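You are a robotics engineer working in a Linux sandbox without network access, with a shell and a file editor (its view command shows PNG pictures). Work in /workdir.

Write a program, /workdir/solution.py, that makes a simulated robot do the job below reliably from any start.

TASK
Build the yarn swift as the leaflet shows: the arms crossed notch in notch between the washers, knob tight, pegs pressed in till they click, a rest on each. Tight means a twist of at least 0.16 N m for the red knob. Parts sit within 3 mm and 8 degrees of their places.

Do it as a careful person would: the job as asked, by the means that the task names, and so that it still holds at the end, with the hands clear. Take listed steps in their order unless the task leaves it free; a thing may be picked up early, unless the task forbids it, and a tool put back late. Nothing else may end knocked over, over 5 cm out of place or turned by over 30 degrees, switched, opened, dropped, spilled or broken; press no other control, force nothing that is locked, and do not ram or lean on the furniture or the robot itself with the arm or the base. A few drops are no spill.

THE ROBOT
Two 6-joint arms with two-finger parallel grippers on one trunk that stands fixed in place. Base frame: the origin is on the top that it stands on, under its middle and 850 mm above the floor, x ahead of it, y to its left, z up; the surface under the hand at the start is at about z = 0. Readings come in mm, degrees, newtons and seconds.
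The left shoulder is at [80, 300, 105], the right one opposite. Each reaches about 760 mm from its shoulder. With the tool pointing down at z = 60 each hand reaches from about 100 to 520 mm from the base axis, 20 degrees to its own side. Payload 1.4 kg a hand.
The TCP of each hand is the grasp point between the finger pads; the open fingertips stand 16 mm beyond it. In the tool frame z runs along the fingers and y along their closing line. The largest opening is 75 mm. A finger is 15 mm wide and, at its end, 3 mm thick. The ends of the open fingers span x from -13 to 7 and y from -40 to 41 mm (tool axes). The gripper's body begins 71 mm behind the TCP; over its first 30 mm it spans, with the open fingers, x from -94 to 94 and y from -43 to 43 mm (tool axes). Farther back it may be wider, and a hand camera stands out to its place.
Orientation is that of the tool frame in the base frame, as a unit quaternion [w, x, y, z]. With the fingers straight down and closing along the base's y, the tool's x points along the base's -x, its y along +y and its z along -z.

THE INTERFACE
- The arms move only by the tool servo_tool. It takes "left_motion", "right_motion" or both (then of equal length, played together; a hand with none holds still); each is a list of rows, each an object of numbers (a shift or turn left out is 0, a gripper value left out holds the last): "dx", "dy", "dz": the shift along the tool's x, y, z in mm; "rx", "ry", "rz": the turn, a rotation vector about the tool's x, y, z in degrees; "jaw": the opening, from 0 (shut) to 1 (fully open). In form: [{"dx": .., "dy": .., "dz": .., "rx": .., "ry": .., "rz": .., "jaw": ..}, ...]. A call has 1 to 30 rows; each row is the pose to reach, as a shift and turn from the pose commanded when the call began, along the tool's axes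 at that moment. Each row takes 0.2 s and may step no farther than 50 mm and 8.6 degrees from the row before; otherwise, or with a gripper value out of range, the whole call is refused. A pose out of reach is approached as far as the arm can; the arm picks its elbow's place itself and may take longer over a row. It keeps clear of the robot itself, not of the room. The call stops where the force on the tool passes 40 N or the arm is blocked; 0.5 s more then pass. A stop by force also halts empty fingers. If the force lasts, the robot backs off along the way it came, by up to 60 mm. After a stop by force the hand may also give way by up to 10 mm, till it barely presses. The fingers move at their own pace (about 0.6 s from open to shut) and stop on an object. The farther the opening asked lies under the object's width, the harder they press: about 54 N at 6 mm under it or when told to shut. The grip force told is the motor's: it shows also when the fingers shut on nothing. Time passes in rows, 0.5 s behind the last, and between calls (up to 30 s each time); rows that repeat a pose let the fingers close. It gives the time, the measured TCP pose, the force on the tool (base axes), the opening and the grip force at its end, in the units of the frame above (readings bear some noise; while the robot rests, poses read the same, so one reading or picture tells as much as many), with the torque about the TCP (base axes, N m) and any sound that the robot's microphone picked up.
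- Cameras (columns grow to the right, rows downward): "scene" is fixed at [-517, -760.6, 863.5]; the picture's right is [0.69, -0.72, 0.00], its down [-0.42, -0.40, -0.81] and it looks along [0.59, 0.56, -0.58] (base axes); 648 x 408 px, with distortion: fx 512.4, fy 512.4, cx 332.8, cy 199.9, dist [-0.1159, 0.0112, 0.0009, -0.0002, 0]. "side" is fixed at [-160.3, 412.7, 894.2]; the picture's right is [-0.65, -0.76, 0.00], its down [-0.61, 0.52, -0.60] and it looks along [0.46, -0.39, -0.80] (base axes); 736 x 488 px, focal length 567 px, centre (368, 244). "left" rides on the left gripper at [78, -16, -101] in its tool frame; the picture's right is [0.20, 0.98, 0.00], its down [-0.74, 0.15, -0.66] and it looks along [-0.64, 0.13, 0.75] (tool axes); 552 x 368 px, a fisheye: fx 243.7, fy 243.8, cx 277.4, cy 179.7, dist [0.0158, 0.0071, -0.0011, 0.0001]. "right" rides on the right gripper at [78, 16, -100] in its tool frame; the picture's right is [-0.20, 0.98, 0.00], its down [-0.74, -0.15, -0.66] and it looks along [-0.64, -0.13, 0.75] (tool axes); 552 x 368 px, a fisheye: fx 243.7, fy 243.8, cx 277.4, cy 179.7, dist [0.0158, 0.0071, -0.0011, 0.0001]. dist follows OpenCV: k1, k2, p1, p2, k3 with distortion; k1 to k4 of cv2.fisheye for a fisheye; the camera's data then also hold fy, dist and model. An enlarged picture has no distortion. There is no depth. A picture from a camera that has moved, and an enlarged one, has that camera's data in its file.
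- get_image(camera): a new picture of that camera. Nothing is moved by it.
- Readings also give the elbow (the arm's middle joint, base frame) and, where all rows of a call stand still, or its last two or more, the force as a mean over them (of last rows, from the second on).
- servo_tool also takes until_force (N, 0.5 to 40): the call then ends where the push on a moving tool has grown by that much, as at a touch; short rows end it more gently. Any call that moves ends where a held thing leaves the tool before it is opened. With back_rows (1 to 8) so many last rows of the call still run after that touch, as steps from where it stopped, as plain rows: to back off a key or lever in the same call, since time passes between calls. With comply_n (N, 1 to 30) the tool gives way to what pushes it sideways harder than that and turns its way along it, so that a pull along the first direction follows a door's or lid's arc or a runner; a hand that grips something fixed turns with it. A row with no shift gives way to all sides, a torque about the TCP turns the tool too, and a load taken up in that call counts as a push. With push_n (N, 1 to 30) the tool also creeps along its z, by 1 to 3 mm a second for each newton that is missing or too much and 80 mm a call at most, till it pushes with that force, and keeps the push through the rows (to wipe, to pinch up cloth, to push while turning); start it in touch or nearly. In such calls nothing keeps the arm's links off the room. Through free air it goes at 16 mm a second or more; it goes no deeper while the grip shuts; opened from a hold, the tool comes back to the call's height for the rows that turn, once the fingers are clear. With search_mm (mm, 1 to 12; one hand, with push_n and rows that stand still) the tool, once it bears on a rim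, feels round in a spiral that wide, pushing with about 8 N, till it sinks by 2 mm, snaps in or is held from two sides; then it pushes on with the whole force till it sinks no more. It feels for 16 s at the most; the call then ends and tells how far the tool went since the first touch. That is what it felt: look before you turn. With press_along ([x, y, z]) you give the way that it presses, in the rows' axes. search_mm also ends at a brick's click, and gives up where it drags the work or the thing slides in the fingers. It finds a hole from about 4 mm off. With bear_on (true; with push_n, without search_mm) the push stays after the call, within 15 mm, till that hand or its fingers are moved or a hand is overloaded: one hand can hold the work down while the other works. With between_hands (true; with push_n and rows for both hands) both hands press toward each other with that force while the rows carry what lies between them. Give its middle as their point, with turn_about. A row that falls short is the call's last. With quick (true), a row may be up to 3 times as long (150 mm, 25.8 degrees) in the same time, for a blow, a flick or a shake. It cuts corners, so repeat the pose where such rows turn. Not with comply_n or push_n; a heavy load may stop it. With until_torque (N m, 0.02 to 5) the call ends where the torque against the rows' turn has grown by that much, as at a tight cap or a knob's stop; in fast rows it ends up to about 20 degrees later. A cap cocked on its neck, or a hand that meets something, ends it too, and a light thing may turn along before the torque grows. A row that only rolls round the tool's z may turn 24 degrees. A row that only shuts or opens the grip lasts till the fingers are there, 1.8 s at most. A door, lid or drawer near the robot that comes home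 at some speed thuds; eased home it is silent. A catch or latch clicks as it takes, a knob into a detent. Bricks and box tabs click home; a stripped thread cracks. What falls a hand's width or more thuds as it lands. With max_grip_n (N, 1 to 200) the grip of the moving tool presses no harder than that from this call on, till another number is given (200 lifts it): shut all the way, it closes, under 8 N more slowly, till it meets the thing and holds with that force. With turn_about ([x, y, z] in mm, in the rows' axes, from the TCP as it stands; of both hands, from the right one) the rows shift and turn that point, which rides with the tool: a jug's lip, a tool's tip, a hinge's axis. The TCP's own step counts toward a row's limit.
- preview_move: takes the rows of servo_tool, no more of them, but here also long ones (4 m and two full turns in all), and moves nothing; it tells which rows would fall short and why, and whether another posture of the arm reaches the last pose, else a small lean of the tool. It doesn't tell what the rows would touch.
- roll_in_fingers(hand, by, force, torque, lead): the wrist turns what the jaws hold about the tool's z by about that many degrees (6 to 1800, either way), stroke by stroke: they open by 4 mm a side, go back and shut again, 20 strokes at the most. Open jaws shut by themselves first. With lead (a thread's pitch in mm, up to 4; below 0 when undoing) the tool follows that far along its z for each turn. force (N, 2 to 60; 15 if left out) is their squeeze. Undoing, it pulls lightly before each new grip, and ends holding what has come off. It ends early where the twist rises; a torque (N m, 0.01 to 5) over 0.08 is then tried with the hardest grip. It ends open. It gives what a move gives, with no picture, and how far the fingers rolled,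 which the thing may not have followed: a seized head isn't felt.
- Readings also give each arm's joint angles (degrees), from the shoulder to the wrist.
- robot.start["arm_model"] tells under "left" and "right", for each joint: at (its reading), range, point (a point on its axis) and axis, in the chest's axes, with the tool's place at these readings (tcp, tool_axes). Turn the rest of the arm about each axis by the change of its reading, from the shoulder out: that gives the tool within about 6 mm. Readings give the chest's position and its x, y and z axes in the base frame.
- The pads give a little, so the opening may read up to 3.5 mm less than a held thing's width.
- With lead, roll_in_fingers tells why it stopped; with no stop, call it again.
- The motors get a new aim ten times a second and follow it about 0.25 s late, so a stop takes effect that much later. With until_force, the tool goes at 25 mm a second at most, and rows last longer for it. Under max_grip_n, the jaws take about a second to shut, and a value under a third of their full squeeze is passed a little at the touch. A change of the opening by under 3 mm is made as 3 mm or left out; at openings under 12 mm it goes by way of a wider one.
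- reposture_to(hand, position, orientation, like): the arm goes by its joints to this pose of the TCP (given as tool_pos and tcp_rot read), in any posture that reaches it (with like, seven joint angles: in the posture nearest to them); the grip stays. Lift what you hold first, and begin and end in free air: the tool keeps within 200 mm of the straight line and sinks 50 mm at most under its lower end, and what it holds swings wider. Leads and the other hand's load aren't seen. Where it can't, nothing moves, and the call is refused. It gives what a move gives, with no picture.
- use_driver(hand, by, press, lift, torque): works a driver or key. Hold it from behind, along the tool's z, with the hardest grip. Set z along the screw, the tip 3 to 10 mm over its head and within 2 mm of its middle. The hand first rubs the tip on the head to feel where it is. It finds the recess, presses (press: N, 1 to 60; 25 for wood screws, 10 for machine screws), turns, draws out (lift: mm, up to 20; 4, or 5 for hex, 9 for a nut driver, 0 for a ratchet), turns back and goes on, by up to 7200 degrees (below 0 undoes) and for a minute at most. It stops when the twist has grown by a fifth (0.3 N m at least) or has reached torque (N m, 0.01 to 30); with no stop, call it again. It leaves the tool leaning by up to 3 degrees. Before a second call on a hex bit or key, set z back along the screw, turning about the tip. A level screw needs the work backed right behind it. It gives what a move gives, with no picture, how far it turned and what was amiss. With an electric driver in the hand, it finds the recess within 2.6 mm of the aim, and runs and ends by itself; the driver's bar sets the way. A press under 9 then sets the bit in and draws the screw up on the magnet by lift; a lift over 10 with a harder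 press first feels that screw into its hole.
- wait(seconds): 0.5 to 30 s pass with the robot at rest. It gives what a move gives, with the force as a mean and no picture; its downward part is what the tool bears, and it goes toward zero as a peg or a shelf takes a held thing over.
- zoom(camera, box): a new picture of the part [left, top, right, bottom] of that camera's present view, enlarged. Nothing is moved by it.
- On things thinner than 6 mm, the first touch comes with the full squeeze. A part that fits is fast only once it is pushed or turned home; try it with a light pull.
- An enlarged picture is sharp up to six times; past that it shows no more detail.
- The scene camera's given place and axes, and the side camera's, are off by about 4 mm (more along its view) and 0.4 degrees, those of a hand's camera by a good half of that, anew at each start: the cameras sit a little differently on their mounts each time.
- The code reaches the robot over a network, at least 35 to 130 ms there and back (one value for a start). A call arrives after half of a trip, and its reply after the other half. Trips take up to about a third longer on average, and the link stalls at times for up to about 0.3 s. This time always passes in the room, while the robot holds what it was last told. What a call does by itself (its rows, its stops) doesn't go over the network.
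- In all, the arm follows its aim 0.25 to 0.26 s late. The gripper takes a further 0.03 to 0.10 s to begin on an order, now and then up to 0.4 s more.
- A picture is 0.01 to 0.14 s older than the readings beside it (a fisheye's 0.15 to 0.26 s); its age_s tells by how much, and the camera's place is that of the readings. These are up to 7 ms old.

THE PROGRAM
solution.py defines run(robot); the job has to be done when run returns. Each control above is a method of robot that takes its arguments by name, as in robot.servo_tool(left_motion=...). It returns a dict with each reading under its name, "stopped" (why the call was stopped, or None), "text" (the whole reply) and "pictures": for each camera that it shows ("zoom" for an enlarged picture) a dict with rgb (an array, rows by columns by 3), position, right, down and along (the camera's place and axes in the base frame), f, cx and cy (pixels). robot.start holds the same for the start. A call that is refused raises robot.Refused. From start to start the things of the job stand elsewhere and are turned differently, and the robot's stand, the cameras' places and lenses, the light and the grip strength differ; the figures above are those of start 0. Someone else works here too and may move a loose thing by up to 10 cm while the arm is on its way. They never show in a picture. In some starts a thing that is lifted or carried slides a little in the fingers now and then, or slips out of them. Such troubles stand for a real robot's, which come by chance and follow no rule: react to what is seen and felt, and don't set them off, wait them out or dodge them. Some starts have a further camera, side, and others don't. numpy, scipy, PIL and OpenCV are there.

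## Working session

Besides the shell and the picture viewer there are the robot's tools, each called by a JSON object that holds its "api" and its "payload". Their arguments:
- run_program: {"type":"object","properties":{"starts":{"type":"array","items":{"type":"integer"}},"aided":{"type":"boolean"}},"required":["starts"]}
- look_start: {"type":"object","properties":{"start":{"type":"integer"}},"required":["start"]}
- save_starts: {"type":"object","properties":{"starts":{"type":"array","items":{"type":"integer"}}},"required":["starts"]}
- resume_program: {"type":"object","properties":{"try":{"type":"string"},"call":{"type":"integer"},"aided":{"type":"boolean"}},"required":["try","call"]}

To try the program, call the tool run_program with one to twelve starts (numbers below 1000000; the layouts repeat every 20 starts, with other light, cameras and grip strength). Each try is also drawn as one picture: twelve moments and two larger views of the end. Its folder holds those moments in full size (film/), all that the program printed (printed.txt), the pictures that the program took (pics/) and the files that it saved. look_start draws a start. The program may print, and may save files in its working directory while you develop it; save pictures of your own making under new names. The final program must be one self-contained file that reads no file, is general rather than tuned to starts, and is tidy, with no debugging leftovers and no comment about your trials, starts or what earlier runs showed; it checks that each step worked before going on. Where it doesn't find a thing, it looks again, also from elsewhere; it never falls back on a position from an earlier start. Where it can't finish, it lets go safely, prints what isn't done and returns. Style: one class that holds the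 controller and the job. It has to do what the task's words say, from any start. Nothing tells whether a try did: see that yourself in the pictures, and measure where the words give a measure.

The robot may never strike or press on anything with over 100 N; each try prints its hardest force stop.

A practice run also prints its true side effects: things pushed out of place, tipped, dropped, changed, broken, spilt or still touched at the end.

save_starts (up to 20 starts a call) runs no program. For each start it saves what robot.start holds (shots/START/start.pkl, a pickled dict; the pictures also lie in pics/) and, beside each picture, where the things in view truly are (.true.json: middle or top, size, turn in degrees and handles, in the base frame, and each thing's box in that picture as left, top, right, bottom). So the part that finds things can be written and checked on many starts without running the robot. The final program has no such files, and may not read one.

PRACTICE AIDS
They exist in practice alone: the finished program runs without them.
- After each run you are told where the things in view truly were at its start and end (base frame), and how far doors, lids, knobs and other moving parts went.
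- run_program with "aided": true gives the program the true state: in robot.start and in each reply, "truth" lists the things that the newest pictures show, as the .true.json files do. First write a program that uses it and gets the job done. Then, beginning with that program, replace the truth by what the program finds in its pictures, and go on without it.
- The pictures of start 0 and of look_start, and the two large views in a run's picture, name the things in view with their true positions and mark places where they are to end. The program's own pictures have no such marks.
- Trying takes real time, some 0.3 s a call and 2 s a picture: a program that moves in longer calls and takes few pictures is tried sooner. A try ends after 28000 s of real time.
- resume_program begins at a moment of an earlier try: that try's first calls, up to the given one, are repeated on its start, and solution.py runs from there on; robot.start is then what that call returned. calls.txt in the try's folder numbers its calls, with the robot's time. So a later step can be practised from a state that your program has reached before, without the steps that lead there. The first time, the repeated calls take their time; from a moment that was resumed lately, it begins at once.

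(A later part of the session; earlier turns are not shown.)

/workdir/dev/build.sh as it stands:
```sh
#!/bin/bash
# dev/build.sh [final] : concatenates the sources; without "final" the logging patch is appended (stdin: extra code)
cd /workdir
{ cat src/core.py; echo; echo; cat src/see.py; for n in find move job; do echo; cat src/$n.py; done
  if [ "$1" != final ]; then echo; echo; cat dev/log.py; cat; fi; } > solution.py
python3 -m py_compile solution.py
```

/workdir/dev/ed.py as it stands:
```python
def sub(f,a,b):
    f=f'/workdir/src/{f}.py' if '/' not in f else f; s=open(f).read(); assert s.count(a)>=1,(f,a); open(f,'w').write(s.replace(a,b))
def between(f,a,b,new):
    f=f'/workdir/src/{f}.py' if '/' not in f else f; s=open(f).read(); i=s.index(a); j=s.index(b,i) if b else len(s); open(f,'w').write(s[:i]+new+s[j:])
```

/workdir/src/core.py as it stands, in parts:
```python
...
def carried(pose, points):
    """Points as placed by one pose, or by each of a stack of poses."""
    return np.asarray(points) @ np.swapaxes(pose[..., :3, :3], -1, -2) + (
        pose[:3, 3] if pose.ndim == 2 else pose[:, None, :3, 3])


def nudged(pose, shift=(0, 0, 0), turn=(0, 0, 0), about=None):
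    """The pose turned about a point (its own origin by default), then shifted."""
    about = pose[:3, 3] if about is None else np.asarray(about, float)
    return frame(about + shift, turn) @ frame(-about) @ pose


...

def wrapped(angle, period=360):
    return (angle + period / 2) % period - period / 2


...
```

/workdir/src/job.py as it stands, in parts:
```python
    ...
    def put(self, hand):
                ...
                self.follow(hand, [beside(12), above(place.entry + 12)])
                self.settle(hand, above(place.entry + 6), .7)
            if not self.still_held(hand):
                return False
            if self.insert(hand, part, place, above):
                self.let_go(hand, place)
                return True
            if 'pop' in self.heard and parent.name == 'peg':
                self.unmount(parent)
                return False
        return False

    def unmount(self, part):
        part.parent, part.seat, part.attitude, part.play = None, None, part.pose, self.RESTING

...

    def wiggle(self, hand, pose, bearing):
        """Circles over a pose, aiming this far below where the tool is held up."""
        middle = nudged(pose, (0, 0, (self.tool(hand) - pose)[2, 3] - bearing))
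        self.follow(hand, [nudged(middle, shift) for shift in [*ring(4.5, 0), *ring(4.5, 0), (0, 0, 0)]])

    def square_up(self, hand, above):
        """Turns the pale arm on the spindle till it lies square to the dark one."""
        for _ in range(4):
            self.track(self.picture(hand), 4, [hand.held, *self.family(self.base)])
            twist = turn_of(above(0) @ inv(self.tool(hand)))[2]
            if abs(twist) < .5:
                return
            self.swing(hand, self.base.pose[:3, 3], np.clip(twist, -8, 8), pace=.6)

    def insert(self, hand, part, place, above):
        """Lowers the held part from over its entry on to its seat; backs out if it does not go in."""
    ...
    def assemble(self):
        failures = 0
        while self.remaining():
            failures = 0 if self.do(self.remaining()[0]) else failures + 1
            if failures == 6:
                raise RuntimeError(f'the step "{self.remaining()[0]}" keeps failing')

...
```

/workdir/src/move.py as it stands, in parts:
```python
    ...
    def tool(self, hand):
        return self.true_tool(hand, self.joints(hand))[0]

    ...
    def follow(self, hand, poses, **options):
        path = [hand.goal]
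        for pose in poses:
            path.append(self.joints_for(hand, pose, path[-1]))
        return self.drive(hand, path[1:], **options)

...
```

```bash
cd /workdir && cat src/see.py src/find.py
```

```text
class SwiftBuilder:
    JOINTS = [0, 1, 3, 4, 5, 6]
    COUNT = {'washer': 2, 'peg': 4, 'rest': 4}
    BOARD, RACK = 8, 17
    SIGHT = 400

    def __init__(self, robot):
        self.robot = robot
        self.now, self.heard = robot.start, ''
        self.left, self.right = self.new_hand('left'), self.new_hand('right')
        self.parts, self.numbers, self.tight = [], count(), False

    def new_hand(self, side):
        model, chest = self.now['arm_model'][side], np.array(self.now['chest position'])
        zero, limits, points, axes = (np.array(model[key], float)[self.JOINTS]
                                      for key in ('at', 'range', 'point', 'axis'))
        tool = frame(model['tcp'] + chest, Rotation.from_matrix(np.array(model['tool_axes']).T).as_rotvec(degrees=True))
        hand = Bag(side=side, zero=zero, limits=limits, points=points + chest, axes=axes / norm(axes, axis=1)[:, None],
                   tool=tool, bias=np.zeros(9), trim=np.zeros(6), seen_at=zero, looks=0, held=None)
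        causes = block_diag(np.diag([.5, .7, .8, 2.5, 2, 2.5]), 2 * np.eye(3))
        causes[6:, :6] = -self.forward(hand, zero)[1][:3] @ causes[:6, :6]
        hand.doubt = causes @ causes.T
        hand.foot = hand.points[0] * [1, 1, 0]
        self.take_stock(hand)
        hand.mount = hand.told_mount = inv(hand.aim) @ self.camera_pose(self.now['pictures'][side])
        hand.first_view = self.view_of(hand, self.now['pictures'][side])
        return hand

    # Kinematics

    def read(self, hand, name):
        return np.array(self.now[f'{hand.side}_{name}'], float)

    def read_pose(self, hand):
        turn = Rotation.from_quat(np.roll(self.read(hand, 'tcp_rot'), -1)).as_rotvec(degrees=True)
        return frame(self.read(hand, 'tool_pos'), turn)

    @staticmethod
    def forward(hand, joints):
        """The tool's pose at these joint angles, and its shift and turn per degree of each joint."""
        link, points, axes = np.eye(4), [], []
        for point, axis, angle in zip(hand.points, hand.axes, joints - hand.zero):
            points.append(carried(link, point))
            axes.append(link[:3, :3] @ axis)
            link = link @ frame(point, axis * angle) @ frame(-point)
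        tool = link @ hand.tool
        return tool, np.hstack([np.radians(np.cross(axes, tool[:3, 3] - points)), axes]).T

    def true_tool(self, hand, joints):
        """Like forward, but with the bias: six joint offsets and a shift of the whole arm."""
        tool, rates = self.forward(hand, joints + hand.bias[:6])
        return frame(hand.bias[6:]) @ tool, np.hstack([rates, np.eye(6, 3)])

    def solve(self, hand, pose, joints=None):
        """The joint angles that come nearest to a pose."""
        joints = hand.zero if joints is None else joints
        weight = np.array([1, 1, 1, 3.5, 3.5, 3.5]) ** 2
        for _ in range(40):
            tool, rates = self.forward(hand, joints)
            miss = np.r_[pose[:3, 3] - tool[:3, 3], turn_of(pose @ inv(tool))]
            if np.abs(miss).max() < .002:
                break
            step = np.linalg.solve(rates.T * weight @ rates + .01 * np.eye(6), rates.T * weight @ miss)
            joints = joints + step * min(1, 25 / np.abs(step).max())
        return joints

    # Pictures

    @staticmethod
    def camera_pose(picture):
        axes = np.array([picture['right'], picture['down'], picture['along']], float).T
        return frame(picture['position'], Rotation.from_matrix(axes).as_rotvec(degrees=True))

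    def view_of(self, hand, picture):
        camera, hand.looks = self.camera_pose(picture), hand.looks + 1
        off = inv(self.forward(hand, self.joints(hand))[0] @ hand.told_mount) @ camera
        hand.told_mount = hand.told_mount @ frame(off[:3, 3] / hand.looks, turn_of(off) / hand.looks)
        joints = self.solve(hand, camera @ inv(hand.told_mount))
        drift = .1 + .003 * min(norm(joints - hand.seen_at), 80)
        hand.doubt, hand.seen_at = hand.doubt + drift ** 2 * np.eye(9), joints
        return Bag(hand=hand, joints=joints, image=cv2.GaussianBlur(picture['rgb'].astype(np.float32), (0, 0), .7),
                   focal=np.array([picture['f'], picture.get('fy', picture['f'])]),
                   centre=np.array([picture['cx'], picture['cy']]),
                   fisheye=picture['dist'] if picture.get('model') == 'fisheye' else None,
                   fingers=Bag(shape=gripper_shape(float(self.read(hand, 'width'))), pose=np.eye(4), hand=hand,
                               parent=None, seat=None))

    def parent_in_camera(self, view, part=None):
        """Takes points of the frame that a part's pose is given in (room or tool) to the camera's frame."""
        if part is not None and part.hand is view.hand:
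            return inv(view.hand.mount)
        return inv(self.true_tool(view.hand, view.joints)[0] @ view.hand.mount)

    @staticmethod
    def project(view, points):
        across, depth = points[..., :2], points[..., 2:]
        if view.fisheye is None:
            return across / np.maximum(depth, 1) * view.focal + view.centre
        off = norm(across, axis=-1, keepdims=True) + 1e-9
        angle = np.arctan2(off, depth)
        return across / off * angle * np.polyval([*view.fisheye[::-1], 1], angle ** 2) * view.focal + view.centre

    @staticmethod
    def colours(image, pixels):
        pixels = pixels.astype(np.float32)
        return cv2.remap(image, pixels[..., 0], pixels[..., 1], cv2.INTER_LINEAR, borderMode=cv2.BORDER_REPLICATE)

    def contrast(self, image, pixels, step):
        """The relative change of colour from one side of these pixels to the other."""
        a, b = self.colours(image, pixels + step), self.colours(image, pixels - step)
        return norm(a - b, axis=-1) / (100 + (a + b).mean(axis=(-1, -2), keepdims=True)[..., 0] / 2)

    def in_picture(self, view, points, margin=4):
        pixels = self.project(view, points)
        return ((pixels > margin).all(-1) & (pixels < np.array(view.image.shape[1::-1]) - 1 - margin).all(-1)
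                & (points[..., 2] > .48 * norm(points, axis=-1)))

    def hidden(self, view, points, parts):
        """Which points of the camera's frame lie behind one of these parts."""
        covered = np.zeros(len(points), bool)
        for part in parts:
            back = inv(self.parent_in_camera(view, part) @ part.pose)
            eye, rays = back[:3, 3], points @ back[:3, :3].T + 1e-9
            walls = (np.array([part.shape.low + .2, part.shape.high - .2])[:, None] - eye) / rays
            enter, leave = walls.min(0).max(1).clip(0), walls.max(0).min(1).clip(None, 1)
            hit = np.flatnonzero((enter < leave) & ~covered)
            depths = np.linspace(enter[hit], leave[hit], 40)
            covered[hit] = part.shape.inside(eye + depths[..., None] * rays[hit]).any(0)
        return covered

    def outline(self, view, part, others=()):
        """The edge samples of a part that should be in sight, in its own frame."""
        placed = self.parent_in_camera(view, part) @ part.pose
        eye, edges = inv(placed)[:3, 3], [part.shape.edges]
        for (r0, z0), (r1, z1) in zip(part.shape.profile, part.shape.profile[1:]):
            if z1 - z0 > 2:
                graze = (r0 + (r1 - r0) * (eye[2] - z0) / (z1 - z0)) / np.hypot(*eye[:2])
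                for side in (-1, 1) if abs(graze) < 1 else ():
                    angle = np.arctan2(eye[1], eye[0]) + side * np.arccos(graze)
                    ends = [(r * np.cos(angle), r * np.sin(angle), z) for r, z in ((r0, z0), (r1, z1))]
                    edges.append(segment(*ends))
        edges = np.vstack(edges)
        edges = edges[self.in_picture(view, carried(placed, edges[:, :3]))]
        if part is view.fingers:
            return edges
        blockers = [view.fingers, part] + [other for other in others if other is not part]
        return edges[~self.hidden(view, carried(placed, edges[:, :3]), blockers)]

    def traced(self, view, placed, edges):
        """Edge samples as pixels, with their normals in the picture."""
        pixels = self.project(view, carried(placed, edges[:, :3]))
        along = self.project(view, carried(placed, edges[:, :3] + .2 * edges[:, 3:])) - pixels
        return pixels, along[..., ::-1] * [1, -1] / (norm(along, axis=-1, keepdims=True) + 1e-9)

    def edge_scores(self, view, placements, edges, blur):
        """How well the edge samples lie on edges of the picture under each placement."""
        edges = edges[::len(edges) // 150 + 1]
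        pixels, normals = self.traced(view, placements, edges)
        image = cv2.GaussianBlur(view.image, (0, 0), blur / 2)
        return np.tanh(self.contrast(image, pixels, normals * blur) / .2).mean(-1)

    def nearest_edges(self, view, pixels, normals, span):
        """How far along its normal each sample finds an edge, and how clear that edge is."""
        offsets = np.arange(-span - 1, span + 1.01, .5)
        change = self.contrast(view.image, pixels[:, None] + normals[:, None] * offsets[:, None], normals[:, None])
        before, peak, after = change[:, :-2], change[:, 1:-1], change[:, 2:]
        clear = np.where((peak > before) & (peak >= after), np.tanh(np.maximum(peak - .02, 0) / .08), 0)
        best = np.arange(len(pixels)), (clear * np.exp(-(offsets[1:-1] / span) ** 2)).argmax(1)
        bend = np.minimum(before[best] - 2 * peak[best] + after[best], -1e-9)
        return offsets[1:-1][best[1]] + np.clip(.25 * (before[best] - after[best]) / bend, -.5, .5), clear[best]

    def lineage(self, part):
        return [part] + (self.lineage(part.parent) if part.parent else [])

    def family(self, part):
        """A part and all that is mounted on it, parents first."""
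        return [part] + [kin for child in self.parts if child.parent is part for kin in self.family(child)]

    def fit(self, view, watched, others=(), spans=(3, 2, 1.5, 1, .7, .7)):
        """Fits the joints' bias and the parts' poses to the picture; each part's play bounds its move.

        Sets part.seen, the size of its outline, and part.match, the share of it that was found. A loose
        arm's long edges do not make up for those across it.
        """
        roots = {id(root): root for root in (self.lineage(part)[-1] for part in watched)}
        parts = [part for root in roots.values() for part in self.family(root)]
        hand, bias = view.hand, view.hand.bias
        prior = block_diag(inv(hand.doubt), *[np.diag(np.array(part.play, float) ** -2) for part in parts])
        change, columns = np.zeros(len(prior)), {id(part): slice(6 * i + 9, 6 * i + 15) for i, part in enumerate(parts)}
        seats = [part.pose if part.seat is None else part.seat for part in parts]
        for part, seat in zip(parts, seats):
            seat = part.parent.pose @ seat if part.parent else seat
            change[columns[id(part)]] = *(part.pose - seat)[:3, 3], *turn_of(part.pose @ inv(seat))
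        for number, span in enumerate(spans):
            if number % 3 == 0:
                outlines = [self.outline(view, part, {id(other): other for other in [*watched, *others]}.values())
                            for part in watched]
            tool, rates = self.true_tool(hand, view.joints)
            rows, misses, weights, scales = [np.zeros((0, len(prior)))], [[]], [[]], [[]]
            for part, edges in zip(watched, outlines):
                part.seen, part.match = len(edges), 0
                if not len(edges):
                    continue
                parent, points = self.parent_in_camera(view, part), carried(part.pose, edges[:, :3])
                pixels, normals = self.traced(view, parent @ part.pose, edges)
                pull = np.stack([((self.project(view, carried(parent, points + .1 * axis)) - pixels) * normals).sum(1)
                                 for axis in np.eye(3)], 1) / .1
                per_mm = np.median(norm(pull, axis=1))
                miss, clear = self.nearest_edges(view, pixels, normals, max(1.5, span * per_mm))
                found, across = (clear > .2) & (np.abs(miss) < .7 + part.shape.slack * per_mm), np.abs(edges[:, 3]) < 1
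                part.match = min(found.mean(), found[across].mean() if across.sum() > 40 and not part.parent else 1)
                row = np.zeros((len(edges), len(prior)))
                for kin in self.lineage(part):
                    row[:, columns[id(kin)]] = np.c_[pull, np.radians(np.cross(points - kin.pose[:3, 3], pull))]
                if part.hand is not hand:
                    row[:, :9] = -np.c_[pull, np.radians(np.cross(points - tool[:3, 3], pull))] @ rates
                rows.append(row)
                misses.append(miss)
                weights.append(clear / (.6 + (.1 + part.shape.slack) * per_mm) ** 2)
                scales.append(np.full(len(edges), max(.4, max(span / 3, part.shape.slack) * per_mm)))
            rows, misses, weights, scales = (np.concatenate(x) for x in (rows, misses, weights, scales))
            step = np.zeros(len(prior))
            for _ in range(6):
                trust = weights / (1 + ((misses - rows @ step) / scales) ** 2)
                knowledge = prior + rows.T * trust @ rows
                step = np.linalg.solve(knowledge, rows.T * trust @ misses - prior @ change)
            change += step
            hand.bias = bias + change[:9]
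            for part, seat, move in zip(parts, seats, change[9:].reshape(-1, 6)):
                part.pose = nudged(part.parent.pose @ seat if part.parent else seat, move[:3], move[3:])
        hand.doubt = inv(knowledge)[:9, :9]

    def calibrate(self, view):
        """Corrects the camera's place on the hand by where the open fingertips are seen."""
        hand, fingers = view.hand, view.fingers
        across = np.arange(-4.8, 4.9, .8)
        placements = np.array([frame(shift) @ inv(hand.mount) for shift in product(across, across, range(-10, 11, 2))])
        fingers.pose = hand.mount @ placements[self.edge_scores(view, placements, fingers.shape.edges, 2.5).argmax()]
        fingers.play = (3, 3, 3, .01, .01, .01)
        self.fit(view, [fingers], spans=(1, 1, .6, .6))
        if fingers.match > .7:
            hand.mount = inv(fingers.pose) @ hand.mount

    # Finding and following the parts

    RESTING = (10, 10, .5, .5, .5, 10)
    HELD = (1.2, .6, 2, .7, 2, .7)

    def new_part(self, name, pose):
        return Bag(number=next(self.numbers), name=name, shape=KINDS[name].shape, pose=pose, attitude=pose,
                   play=self.RESTING, hand=None, parent=None, seat=None, match=0, seen=0)

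    def loose(self, name=None):
        return [part for part in self.parts
                if part.parent is None and part.hand is None and name in (None, part.name)]

    def mounted(self, *names):
        return [part for part in self.parts if part.parent is not None and (not names or part.name in names)]

    def place(self, part, pose):
        """Gives a part a new pose; what is mounted on it goes along."""
        move = pose @ inv(part.pose)
        for kin in self.family(part):
            kin.pose = move @ kin.pose

    def spin_cross(self, angle):
        self.place(self.base, nudged(self.base.pose, turn=(0, 0, angle)))

    def level(self, part):
        yaw = heading((part.pose @ inv(part.attitude))[:, 0])
        self.place(part, nudged(part.attitude, (part.pose - part.attitude)[:3, 3] * [1, 1, 0], (0, 0, yaw)))

    def sweep(self, view, part, signs, shifts=((0,), (0,), (0,)), turns=((0,), (0,), (0,)), about=None):
        """Gives a part that move, out of a grid, which lays the outlines of these signs best on the picture."""
        outlines = [(sign.pose, self.outline(view, sign, self.in_sight(view))) for sign in signs]
        edges = np.vstack([np.c_[carried(pose, e[:, :3]), e[:, 3:] @ pose[:3, :3].T] for pose, e in outlines])
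        if len(edges) < 20:
            return
        parent = self.parent_in_camera(view, part)
        moves = np.array([nudged(np.eye(4), move[:3], move[3:], part.pose[:3, 3] if about is None else about)
                          for move in product(*shifts, *turns)])
        blur = max(1.3, .8 * view.focal[0] / np.median(norm(carried(parent, edges[:, :3]), axis=1)))
        travel = norm(carried(moves, edges[::10, :3]) - edges[::10, :3], axis=-1).mean(1)
        best = np.argmax(self.edge_scores(view, parent @ moves, edges, blur) - .003 * travel)
        self.place(part, moves[best] @ part.pose)

    def in_sight(self, view):
        return [part for part in self.parts if (part.hand is None or part.hand is view.hand) and self.in_picture(
            view, carried(self.parent_in_camera(view, part) @ part.pose, part.shape.skin[::5])).any()]

    def nearby(self, view, distance):
        return [part for part in self.in_sight(view) if norm(
            carried(self.parent_in_camera(view, part) @ part.pose, part.shape.skin), axis=1).min() < distance]

    def belief(self, hand):
        return hand.bias, hand.doubt, [part.pose for part in self.parts]

    def believe(self, hand, belief):
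        hand.bias, hand.doubt, poses = belief
        for part, pose in zip(self.parts, poses):
            part.pose = pose

    def track(self, view, reach, only):
        """Finds these parts again within reach of where they were; each one's match tells if it is there."""
        hand, grid = view.hand, np.linspace(-reach, reach, 2 * round(reach / 1.2) + 1)
        before = {part.number: part.pose for part in self.parts}
        visible = self.in_sight(view)
        parts = [part for part in self.parts if part in only and any(kin in visible for kin in self.family(part))]
        for part in self.parts:
            part.match = part.seen = 0
        for part in parts:
            if part.hand is hand:
                slips = np.arange(-12, 13, 1.2) if reach > 20 else np.arange(-5, 6)
                self.sweep(view, part, [part], (slips, (-1, 0, 1), slips), ((0,), 1.5 * slips, (0,)), about=np.zeros(3))
            elif part.parent is None:
                self.level(part)
                signs = [kin for kin in self.family(part) if kin is part or reach < 5 or kin.name in ('washer', 'knob')]
                if part not in visible:
                    signs = self.family(part)
                yaws = np.arange(-3, 4, 1.5) if 'arm' in part.name else (0,)
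                self.sweep(view, part, signs, (grid, grid, (0,)), ((0,), (0,), yaws))
        self.track_cross(view, [part for part in parts if part.parent], min(reach, 12))
        belief = self.belief(hand)
        self.fit(view, parts, self.in_sight(view))
        found = [part for part in parts if self.matches(part)]
        if len(found) < len(parts):
            self.believe(hand, belief)
            self.fit(view, found, self.in_sight(view))
        for part in self.parts:
            if not self.is_there(self.lineage(part)[-1]):
                part.pose = before[part.number]

    def track_cross(self, view, parts, reach):
        """Finds how the mounted arms have swung and dipped, and how the pegs lean."""
        arms, dips = [part for part in parts if 'arm' in part.name], np.arange(-4.5, 4.6, .5)
        if arms:
            self.sweep(view, self.base, arms, turns=((0,), (0,), np.arange(-reach - 2, reach + 2.1, .5)))
            self.sweep(view, self.mounted('dark arm')[0], arms, turns=(dips, dips, (-1, -.5, 0, .5, 1)))
        for peg in parts:
            if peg.name == 'peg':
                self.sweep(view, peg, [peg], turns=(dips, dips, (0,)))

    @staticmethod
    def matches(part):
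        return part.seen > 20 and part.match > .5

    def is_there(self, part):
        """Whether the last look showed the part where it is thought to be; the base may show by what is on it."""
        seen = sum(kin.seen for kin in self.family(part))
        return self.matches(part) or seen > 100 and sum(kin.seen * kin.match for kin in self.family(part)) > .68 * seen

    def likeness(self, view, name):
        """For each pixel, how much it looks like this kind of part; for an arm, like one of its holes."""
        image, marks = view.image, 1
        if 'arm' in name:
            image = cv2.morphologyEx(image, cv2.MORPH_CLOSE, cv2.getStructuringElement(cv2.MORPH_ELLIPSE, (19, 19)))
            marks = np.clip((1 - view.image.sum(-1) / (image.sum(-1) + 1) - .15) / .25, 0, 1)
        if name == 'washer':
            marks = np.clip(cv2.morphologyEx(np.log(image[..., 2] + 8), cv2.MORPH_TOPHAT, np.ones((55, 55))) / .3, 0, 1)
        red, green, blue = np.moveaxis(np.log(image + 8), -1, 0)
        colour = np.stack([red - green, blue - green, (red + green + blue) / 3], -1)
        alike = np.exp(-(((colour - KINDS[name].colour) / KINDS[name].spread) ** 2).sum(-1) / 4) * marks
        return cv2.dilate(alike.astype(np.float32), np.ones((7, 7) if 'arm' in name else (1, 1)))

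    def brightness(self, view, arm):
        """How bright an arm's top looks; not a number if it is hardly in sight."""
        points = carried(self.parent_in_camera(view) @ arm.pose, segment((-130, 0, 18), (130, 0, 18))[:, :3])
        points = points[self.in_picture(view, points) & ~self.hidden(view, points, [view.fingers, *self.in_sight(view)])]
        return np.median(self.colours(view.image, self.project(view, points)[None])[..., 1]) if len(points) > 12 else np.nan

    def cross_evidence(self, view):
        """How far the last fit speaks for the cross standing as it is thought to, or against it."""
        cross = self.family(self.mounted('dark arm')[0])
        shades = [self.brightness(view, part) for part in cross if 'arm' in part.name]
        return sum(part.seen * (part.match - .55) for part in cross) - 400 * (shades[0] > shades[-1])

    def find_cross(self, view):
        """Tries the cross at every angle, and keeps the one that fits the picture best."""
        start, tries = self.belief(view.hand), []
        for angle in range(-160, 181, 20):
            self.spin_cross(angle)
            self.track(view, 10, self.family(self.base))
            tries.append((self.cross_evidence(view) - 30 * bool(angle) - abs(angle) / 10, self.belief(view.hand)))
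            self.believe(view.hand, start)
        self.believe(view.hand, max(tries, key=lambda each: each[0])[1])

    def attitudes(self, name):
        """The ways in which a part may rest, over the origin."""
        if 'arm' in name:
            return [frame((0, 0, self.BOARD), (0, 0, yaw)) for yaw in range(0, 180, 2)]
        return [frame((0, 0, {'base': 0, 'peg': self.RACK}.get(name, self.BOARD)))]

    def candidates(self, view, name, most):
        """The likeliest poses for parts of this kind that are not known yet."""
        alike, room, sort = self.likeness(view, name), self.parent_in_camera(view), KINDS[name]

        def seen_at(points):
            points = carried(room, points.reshape(-1, 3)).reshape(points.shape)
            return self.colours(alike, self.project(view, points)) * self.in_picture(view, points, 0)

        table = np.dstack([*np.mgrid[90:540:3, -600:600:3], np.zeros((150, 400))])
        table = table[:, np.abs(table[0, :, 1] - inv(room)[1, 3]) < self.SIGHT]
        ranked = []
        for attitude in self.attitudes(name):
            points = carried(attitude, np.vstack([sort.body, sort.around]))
            spots = table[seen_at(table + points[0]) > .3]
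            if len(spots):
                values = seen_at(spots[:30000, None] + points)
                around = values[:, len(sort.body):].sum(1) / max(1, len(sort.around))
                scores = values[:, :len(sort.body)].mean(1) - around
                ranked += [(score, spot, attitude) for score, spot in zip(scores, spots) if score > .35]
        found, taken = [], []
        for _, spot, attitude in sorted(ranked, key=lambda entry: -entry[0]):
            if len(found) < most and all(norm(spot - other) > 20 for other in taken):
                taken.append(spot)
                part = self.new_part(name, frame(spot) @ attitude)
                body = carried(room @ part.pose, sort.body)
                if self.hidden(view, body, self.in_sight(view) + found).mean() < .5:
                    found.append(part)
        return found

    def discover(self, view, names):
        """Adds to the known parts those of these kinds that the picture shows."""
        new = {name: self.candidates(view, name, self.missing(name) + 2) for name in names if self.missing(name)}
        self.parts += [part for parts in new.values() for part in parts]
        self.track(view, 7, self.nearby(view, self.SIGHT))
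        for name, parts in new.items():
            for part in sorted(parts, key=lambda part: part.match * np.sqrt(part.seen)):
                if self.missing(name) < 0 or not self.is_there(part):
                    self.parts.remove(part)

    def missing(self, name):
        return self.COUNT.get(name, 1) - sum(part.name == name for part in self.parts)
```

```bash
cd /workdir && cat dev/log.py dev/exp_wig.py dev/sum.py dev/lg.sh dev/resume.sh dev/ed.py; ls; ls dev
```

```text
# ---- dev logging
import pickle, traceback, time, base64, zlib, copy
NAMES={'swift base':'base','nylon washer':'washer','dark swift arm':'dark arm','pale swift arm':'pale arm','red knob':'knob','swift peg':'peg','yarn rest':'rest'}
LOG=[]; VIEWS=[]; STOP=[None]; RESUME=[None]; SAVED={}
np.set_printoptions(precision=1,suppress=True,linewidth=200)
def say(*a): LOG.append(' '.join(str(x) for x in a))
class Spy:
    def __init__(s,r): s.r=r; s.start=r.start; s.Refused=r.Refused; s.n=0; s.truth=r.start.get('truth') or []
    def __getattr__(s,k):
        def f(**kw):
            out=getattr(s.r,k)(**kw); s.n+=1
            if out.get('truth') and out.get('pictures'): s.truth=out['truth']
            if out.get('stopped') or out.get('heard') or 'out of reach' in out.get('text',''): say('      !',s.n,k,out.get('stopped'),out.get('heard'),[v for kk,v in out.items() if 'out of reach' in kk])
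            return out
        return f
def state(b):
    ps=[{k:(v.side if k=='hand' and v else v.number if k=='parent' and v else v) for k,v in vars(p).items() if k!='shape'} for p in b.parts]
    hs={h.side:{k:(v.number if k=='held' and v else Bag(focal=v.focal,centre=v.centre,fisheye=v.fisheye) if k=='first_view' else v) for k,v in vars(h).items()} for h in(b.left,b.right)}
    return copy.deepcopy(dict(parts=ps,hands=hs,now={k:v for k,v in b.now.items() if k not in('pictures','truth','text')},extra={k:v for k,v in vars(b).items() if k not in('robot','now','left','right','parts','numbers','survey')}))
def restore(st,robot):
    st=copy.deepcopy(st); b=SwiftBuilder.__new__(SwiftBuilder); b.robot=robot; b.now=st['now']; b.numbers=count(1000); vars(b).update(st['extra'])
    b.parts=[Bag(**p,shape=KINDS[p['name']].shape) for p in st['parts']]; N={p.number:p for p in b.parts}
    for s,h in st['hands'].items():
        h=Bag(**{'looks':0,**h}); h.held=N.get(h.held); h.first_view.image=np.zeros((368,552,3),np.float32); setattr(b,s,h)
    for p in b.parts: p.hand=getattr(b,p.hand) if p.hand else None; p.parent=N.get(p.parent)
    return b
def wrap(name,after=None,before=None):
    f=getattr(SwiftBuilder,name)
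    def g(self,*a,**k):
        if before: before(self,*a,**k)
        r=f(self,*a,**k)
        if after: after(self,r,*a,**k)
        return r
    setattr(SwiftBuilder,name,g)
def truths(b,name): return [(o,frame(o['centre'])) for o in b.robot.truth if NAMES.get(o['name'])==name]
def room(b,p): return p.pose if p.hand is None else b.tool(p.hand)@p.pose
def tru(b,p):
    c=carried(room(b,p),(p.shape.low+p.shape.high)/2); T=[o for o,_ in truths(b,p.name)]
    if not T: return None,c
    return min(T,key=lambda o:norm(o['centre']-c)),c
def after_track(b,r,view,reach,only=None):
    s=''
    for p in b.parts:
        if p.seen>20 or (only and p is only[0]):
            o,c=tru(b,p); s+=' %s%s%d/%d'%('*' if p.hand else '^' if p.parent else '',p.name[:3],p.match*100,p.seen)
            if o and (p.hand or p.name=='base' or (only and p is only[0])): s+='[%.1f,%.1f,%.1f]'%tuple(c-o['centre'])
            if o and 'arm' in p.name and (p.hand or p.parent): s+='y%.1f(%.0f)'%(wrapped(heading(room(b,p)[:,0]),180),wrapped(o['yaw'],180))
    say('    track',b.robot.n,'Z' if view.fisheye is None else 'F',reach,s)
def after_picture(b,r,hand,points=None):
    VIEWS.append(dict(n=b.robot.n,side=hand.side,state=state(b),truth=b.robot.truth))
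def fr(b,h): return 'F',b.read(h,'force'),'T',np.array2string(b.read(h,'ft_torque'),precision=2),'w',b.read(h,'width'),b.read(h,'grasp_force')
wrap('track',after_track); wrap('picture',after_picture)
wrap('settle',lambda b,r,h,pose,*a:say('    settle',b.robot.n,'off %.1f'%b.off_by(h,pose),'trim',h.trim))
wrap('slide',lambda b,r,h,shift,*a,**k:say('    slide',b.robot.n,np.array(shift,float),'short %.1f'%r,'lat',(b.tool(h)-b.meant(h))[:2,3],*fr(b,h)))
wrap('travel',lambda b,r,h,pose,*a:say('   travel',b.robot.n,h.side,pose[:3,3],'yaw %.0f lean %.0f'%(heading(-pose[:3,0]),180-slant(pose)),r,'err',(b.tool(h)-pose)[:3,3]))
wrap('set_jaws',lambda b,r,h,*a:say('    jaws',b.robot.n,a,*fr(b,h)))
wrap('follow',lambda b,r,h,poses,**k:k.get('push') and k['push']!=8 and say('    push',b.robot.n,k['push'],(b.tool(h)-b.meant(h))[:3,3],turn_of(b.tool(h)@inv(b.meant(h))),'z %.1f'%b.tool(h)[2,3],*fr(b,h),b.heard))
wrap('swing',lambda b,r,h,about,angle,*a,**k:say('    swing',b.robot.n,angle,r,(b.tool(h)-b.meant(h))[:3,3],'yaw %.0f'%heading(-b.tool(h)[:3,0]),*fr(b,h)))
wrap('tenon_is_in',lambda b,r,h,p:say('    tenon','IN' if r else 'out','%.1f'%(b.debug[0]+b.debug[1]-b.debug[2]-10*b.debug[3]),np.array(b.debug)))
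wrap('find_cross',lambda b,r,v:say('   find_cross',b.robot.n))
wrap('screwing_stance',lambda b,r,k:say('  screw',r[0].side,r[1:]))
wrap('calibrate',lambda b,r,v:say('  calibrate',v.hand.side,'%.2f'%v.fingers.match,(inv(v.hand.told_mount)@v.hand.mount)[:3,3]))
wrap('discover',lambda b,r,v,n:say('   discover missing',[(k,b.missing(k)) for k in n if b.missing(k)]))
wrap('plan',lambda b,r,n:say('  plan',n,'%.1f'%r[0],r[1] and r[1].side,r[2] and r[2].pose[:3,3],r[3]))
for _n in('confirm','put_back','restart','find_base','lower','wiggle','fetch','put','insert','line_up','spot','turn_cross'): wrap(_n,lambda b,r,*a,_n=_n,**k:say('  ',_n,b.robot.n,r,a[1] if _n=='turn_cross' else ''))
def before_do(b,step):
    k=len(SAVED); SAVED[k]=(b.robot.n,step,state(b)); say('STEP',k,step,'call',b.robot.n,'left',len(b.remaining()),'t',b.now['t'])
    if STOP[0]==14-len(b.remaining()): raise KeyboardInterrupt
wrap('do',None,before_do)
def run(robot):
    spy=Spy(robot); t0=time.time()
    try:
        if RESUME[0]:
            k,n,st=min(pickle.loads(zlib.decompress(base64.b64decode(RESUME[0]))),key=lambda r:abs(r[2]['now']['t']-robot.start.get('t',r[2]['now']['t']))); b=restore(st,spy); spy.n=n
            SAVED.update({i:None for i in range(k)})
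            b.survey=lambda:None; b.tight=getattr(b,'tight',k>5); b.build()
        else: b=SwiftBuilder(spy); b.build()
        say('REMAINING',b.remaining(),'t',b.now['t'])
    except KeyboardInterrupt: pass
    except BaseException: say(traceback.format_exc()); print(traceback.format_exc()[-600:])
    say('END',spy.n,'real %.0f'%(time.time()-t0)); print('calls',spy.n,'steps',len(SAVED),'real %.0f'%(time.time()-t0))
    open('log.txt','w').write('\n'.join(LOG)+'\n'); pickle.dump(dict(views=VIEWS,saved=SAVED),open('log.pkl','wb'))
_insert=SwiftBuilder.insert
def paths(b,hand,k,j,middle):
    t=np.cross((0,0,1),middle[:3,3]-hand.foot); t/=norm(t); r=np.cross(t,(0,0,1)); c=(middle@hand.held.pose)[:3,3]+[0,0,9]
    cs=lambda a:np.array([np.cos(np.radians(a)),np.sin(np.radians(a)),0])
    if k==0: return [nudged(middle,4.5*cs(a)) for a in range(0,721,40)]
    if k==1: return [nudged(middle,9*t*np.sin(a)) for a in np.linspace(0,4*np.pi,28)[1:]]
    if k==2: return [nudged(middle,9*cs(a)) for a in range(0,721,30)]+[nudged(middle,4*cs(0))]
    if k==3: return [nudged(middle,4.5*cs(a),3*cs(-a*1.5+90*j),c) for a in range(0,721,30)]
    if k==4: return [nudged(middle,9*np.sin(a)*cs(np.degrees(a)/6+120*j)) for a in np.linspace(0,4*np.pi,28)[1:]]
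def insert(b,hand,part,place,above):
    if part.name!='pale arm' or getattr(b,'did',0): return _insert(b,hand,part,place,above)
    b.did=1; rng=np.random.default_rng(b.robot.n); order=np.r_[rng.permutation(5),rng.permutation(5)]
    H=lambda:(b.tool(hand)-above(0))[2,3]
    for k in order:
        off=rng.normal(size=2); off=np.r_[off/norm(off)*.8,0]; ab=lambda up:nudged(above(up),off); s=''; ok=False
        b.settle(hand,ab(place.entry+6),.7)
        if b.lower(hand,ab(place.entry-10)):
            b.square_up(hand,above)
            for j in range(4):
                if b.lower(hand,ab(-.5)): ok=True; break
                if j==3: s+=' %.0f'%H(); break
                s+=' %.0f>'%H(); middle=nudged(ab(0),(0,0,H()-2.5)); b.follow(hand,paths(b,hand,k,j,middle)+[middle]); s+='%.0f'%H()
        else: s='tip'
        say('EXP',k,ok,s,'lean %.0f'%(180-slant(inv(part.pose))))
        b.slide(hand,(0,0,(above(place.entry+12)-b.meant(hand))[2,3]),pace=5)
        b.follow(hand,[nudged(above(place.entry+12),b.sidestep(hand,place,above(0),0))]); b.spot(hand,b.base)
        pts=lambda:np.vstack([carried(b.base.pose,np.add(place.at,[*ring(32,0),*ring(9,place.entry)])),carried(b.tool(hand)@part.pose,ring(22,10))])
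        b.line_up(hand,lambda:nudged(above(place.entry+6),b.sidestep(hand,place,above(0),0)),[b.base,part,*b.mounted()],pts,5)
        b.follow(hand,[nudged(above(place.entry+12),b.sidestep(hand,place,above(0),0)),above(place.entry+12)])
    b.settle(hand,above(place.entry+6),.7)
    return _insert(b,hand,part,place,above)
SwiftBuilder.insert=insert
STOP[0]=3
import sys,re,pickle,glob,numpy as np
from types import SimpleNamespace
for d in sorted(glob.glob(f'/workdir/runs/{sys.argv[1]}_start*'),key=lambda d:int(d.split('start')[1])):
    try: L=open(d+'/log.txt').read().split('\n')
    except OSError: print(d,'no log'); continue
    upto=int(sys.argv[2]) if len(sys.argv)>2 else 99
    out=[]; tw=[]; step=-1; last=None
    for l in L:
        w=l.split()
        if not w: continue
        if w[0]=='STEP':
            step=int(w[1]); t=float(w[-1])
            if last: out.append('%.0fs'%(t-last))
            last=t
            if step>=upto: break
            out.append('|%d%s'%(step,w[2][:3]))
        elif w[0]=='!' and 'torque grew' not in l: out.append('!'+w[1]+':'+('snap' if 'snap' in l else ' '.join(w[3:])[:40]))
        elif w[0] in('fetch','put','insert','confirm','spot','line_up') and 'False' in l: out.append(w[0]+w[1]+'F')
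        elif w[0] in('put_back','wiggle','find_base','find_cross'): out.append(w[0][:3])
        elif w[0]=='turn_cross' and 'True' in l: out.append('T'+w[3])
        elif w[0]=='swing' and w[2] in('-3','-1.5','-2'): tw.append(re.search(r'T \[.*?(\S+) *\]',l).group(1))
        elif w[0]=='tenon': out.append(w[1]+w[2])
        elif w[0]=='push' and 'snap' in l: out.append('@'+w[2])
        elif w[0] in('RuntimeError:','Traceback','REMAINING'): out.append(l[:50])
    s=' '.join(out); s=re.sub(r'!\d+:snap ','',s)
    print(d.split('/')[-1][4:],s[:900],'tw',','.join(tw[-4:]))
#!/bin/bash
# dev/lg.sh run_start fromstep [tostep] : condensed log
sed -n "/^STEP $2 /,/^STEP ${3:-99} /p" /workdir/runs/$1/log.txt | grep -v "^    slide [0-9]* \[ *0. *0. *[0-9]\|jaws\|line_up.*True\|spot.*True\|fetch.*True\|put.*True" | sed 's/  */ /g' | cut -c1-${W:-170}
#!/bin/bash
# dev/resume.sh stop run_start:step ... : builds solution.py for resuming at those steps; prints the call numbers
cd /workdir
python3 - "$@" <<'P' | dev/build.sh
import sys,pickle,zlib,base64
from types import SimpleNamespace
R=[]
for a in sys.argv[2:]:
    run,k=a.split(':'); k=int(k); n,step,st=pickle.load(open(f'runs/{run}/log.pkl','rb'))['saved'][k]
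    R.append((k,n,st)); print(run,'call',n,step,file=sys.stderr)
print('RESUME[0]=%r'%base64.b64encode(zlib.compress(pickle.dumps(R))))
print('STOP[0]=%s'%sys.argv[1])
P
def sub(f,a,b):
    f=f'/workdir/src/{f}.py' if '/' not in f else f; s=open(f).read(); assert s.count(a)>=1,(f,a); open(f,'w').write(s.replace(a,b))
def between(f,a,b,new):
    f=f'/workdir/src/{f}.py' if '/' not in f else f; s=open(f).read(); i=s.index(a); j=s.index(b,i) if b else len(s); open(f,'w').write(s[:i]+new+s[j:])
__pycache__
dev
pics
runs
shots
solution.py
src
start0
build.sh
common.py
crop.py
ed.py
exp.py
exp_wig.py
lg.sh
log.py
mk.sh
mont.py
off.py
pegs.py
resume.sh
show.py
sum.py
ten.py
vis.py
```

```bash
cd /workdir && python3 - <<'P'
import sys; sys.path.insert(0,'dev')
from ed import *
sub('core','''def wrapped(angle''','''def direction(angle):
    return np.array([np.cos(np.radians(angle)), np.sin(np.radians(angle)), 0])


def wrapped(angle''')
between('job','''    def wiggle(self''','''    def square_up''','''    def wiggle(self, hand, pose, bearing):
        """Circles and rocks the held part over a pose, aiming this far below where the tool is held up."""
        middle = nudged(pose, (0, 0, (self.tool(hand) - pose)[2, 3] - bearing))
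        centre = carried(middle @ hand.held.pose, (0, 0, 9))
        rounds = [nudged(middle, 4.5 * direction(angle), 3 * direction(180 * bearing - 1.5 * angle), centre)
                  for angle in range(0, 721, 30)]
        self.follow(hand, [*rounds, middle])

''')
sub('job','''                self.unmount(parent)
                return False
''','''                self.unmount(parent)
                return False
            if part.name != 'peg':
                part.miss = .7 * direction(135 * attempt)
''')
sub('job','failures == 6','failures == 4')
P
echo | dev/build.sh
```

```text
(no output)
```

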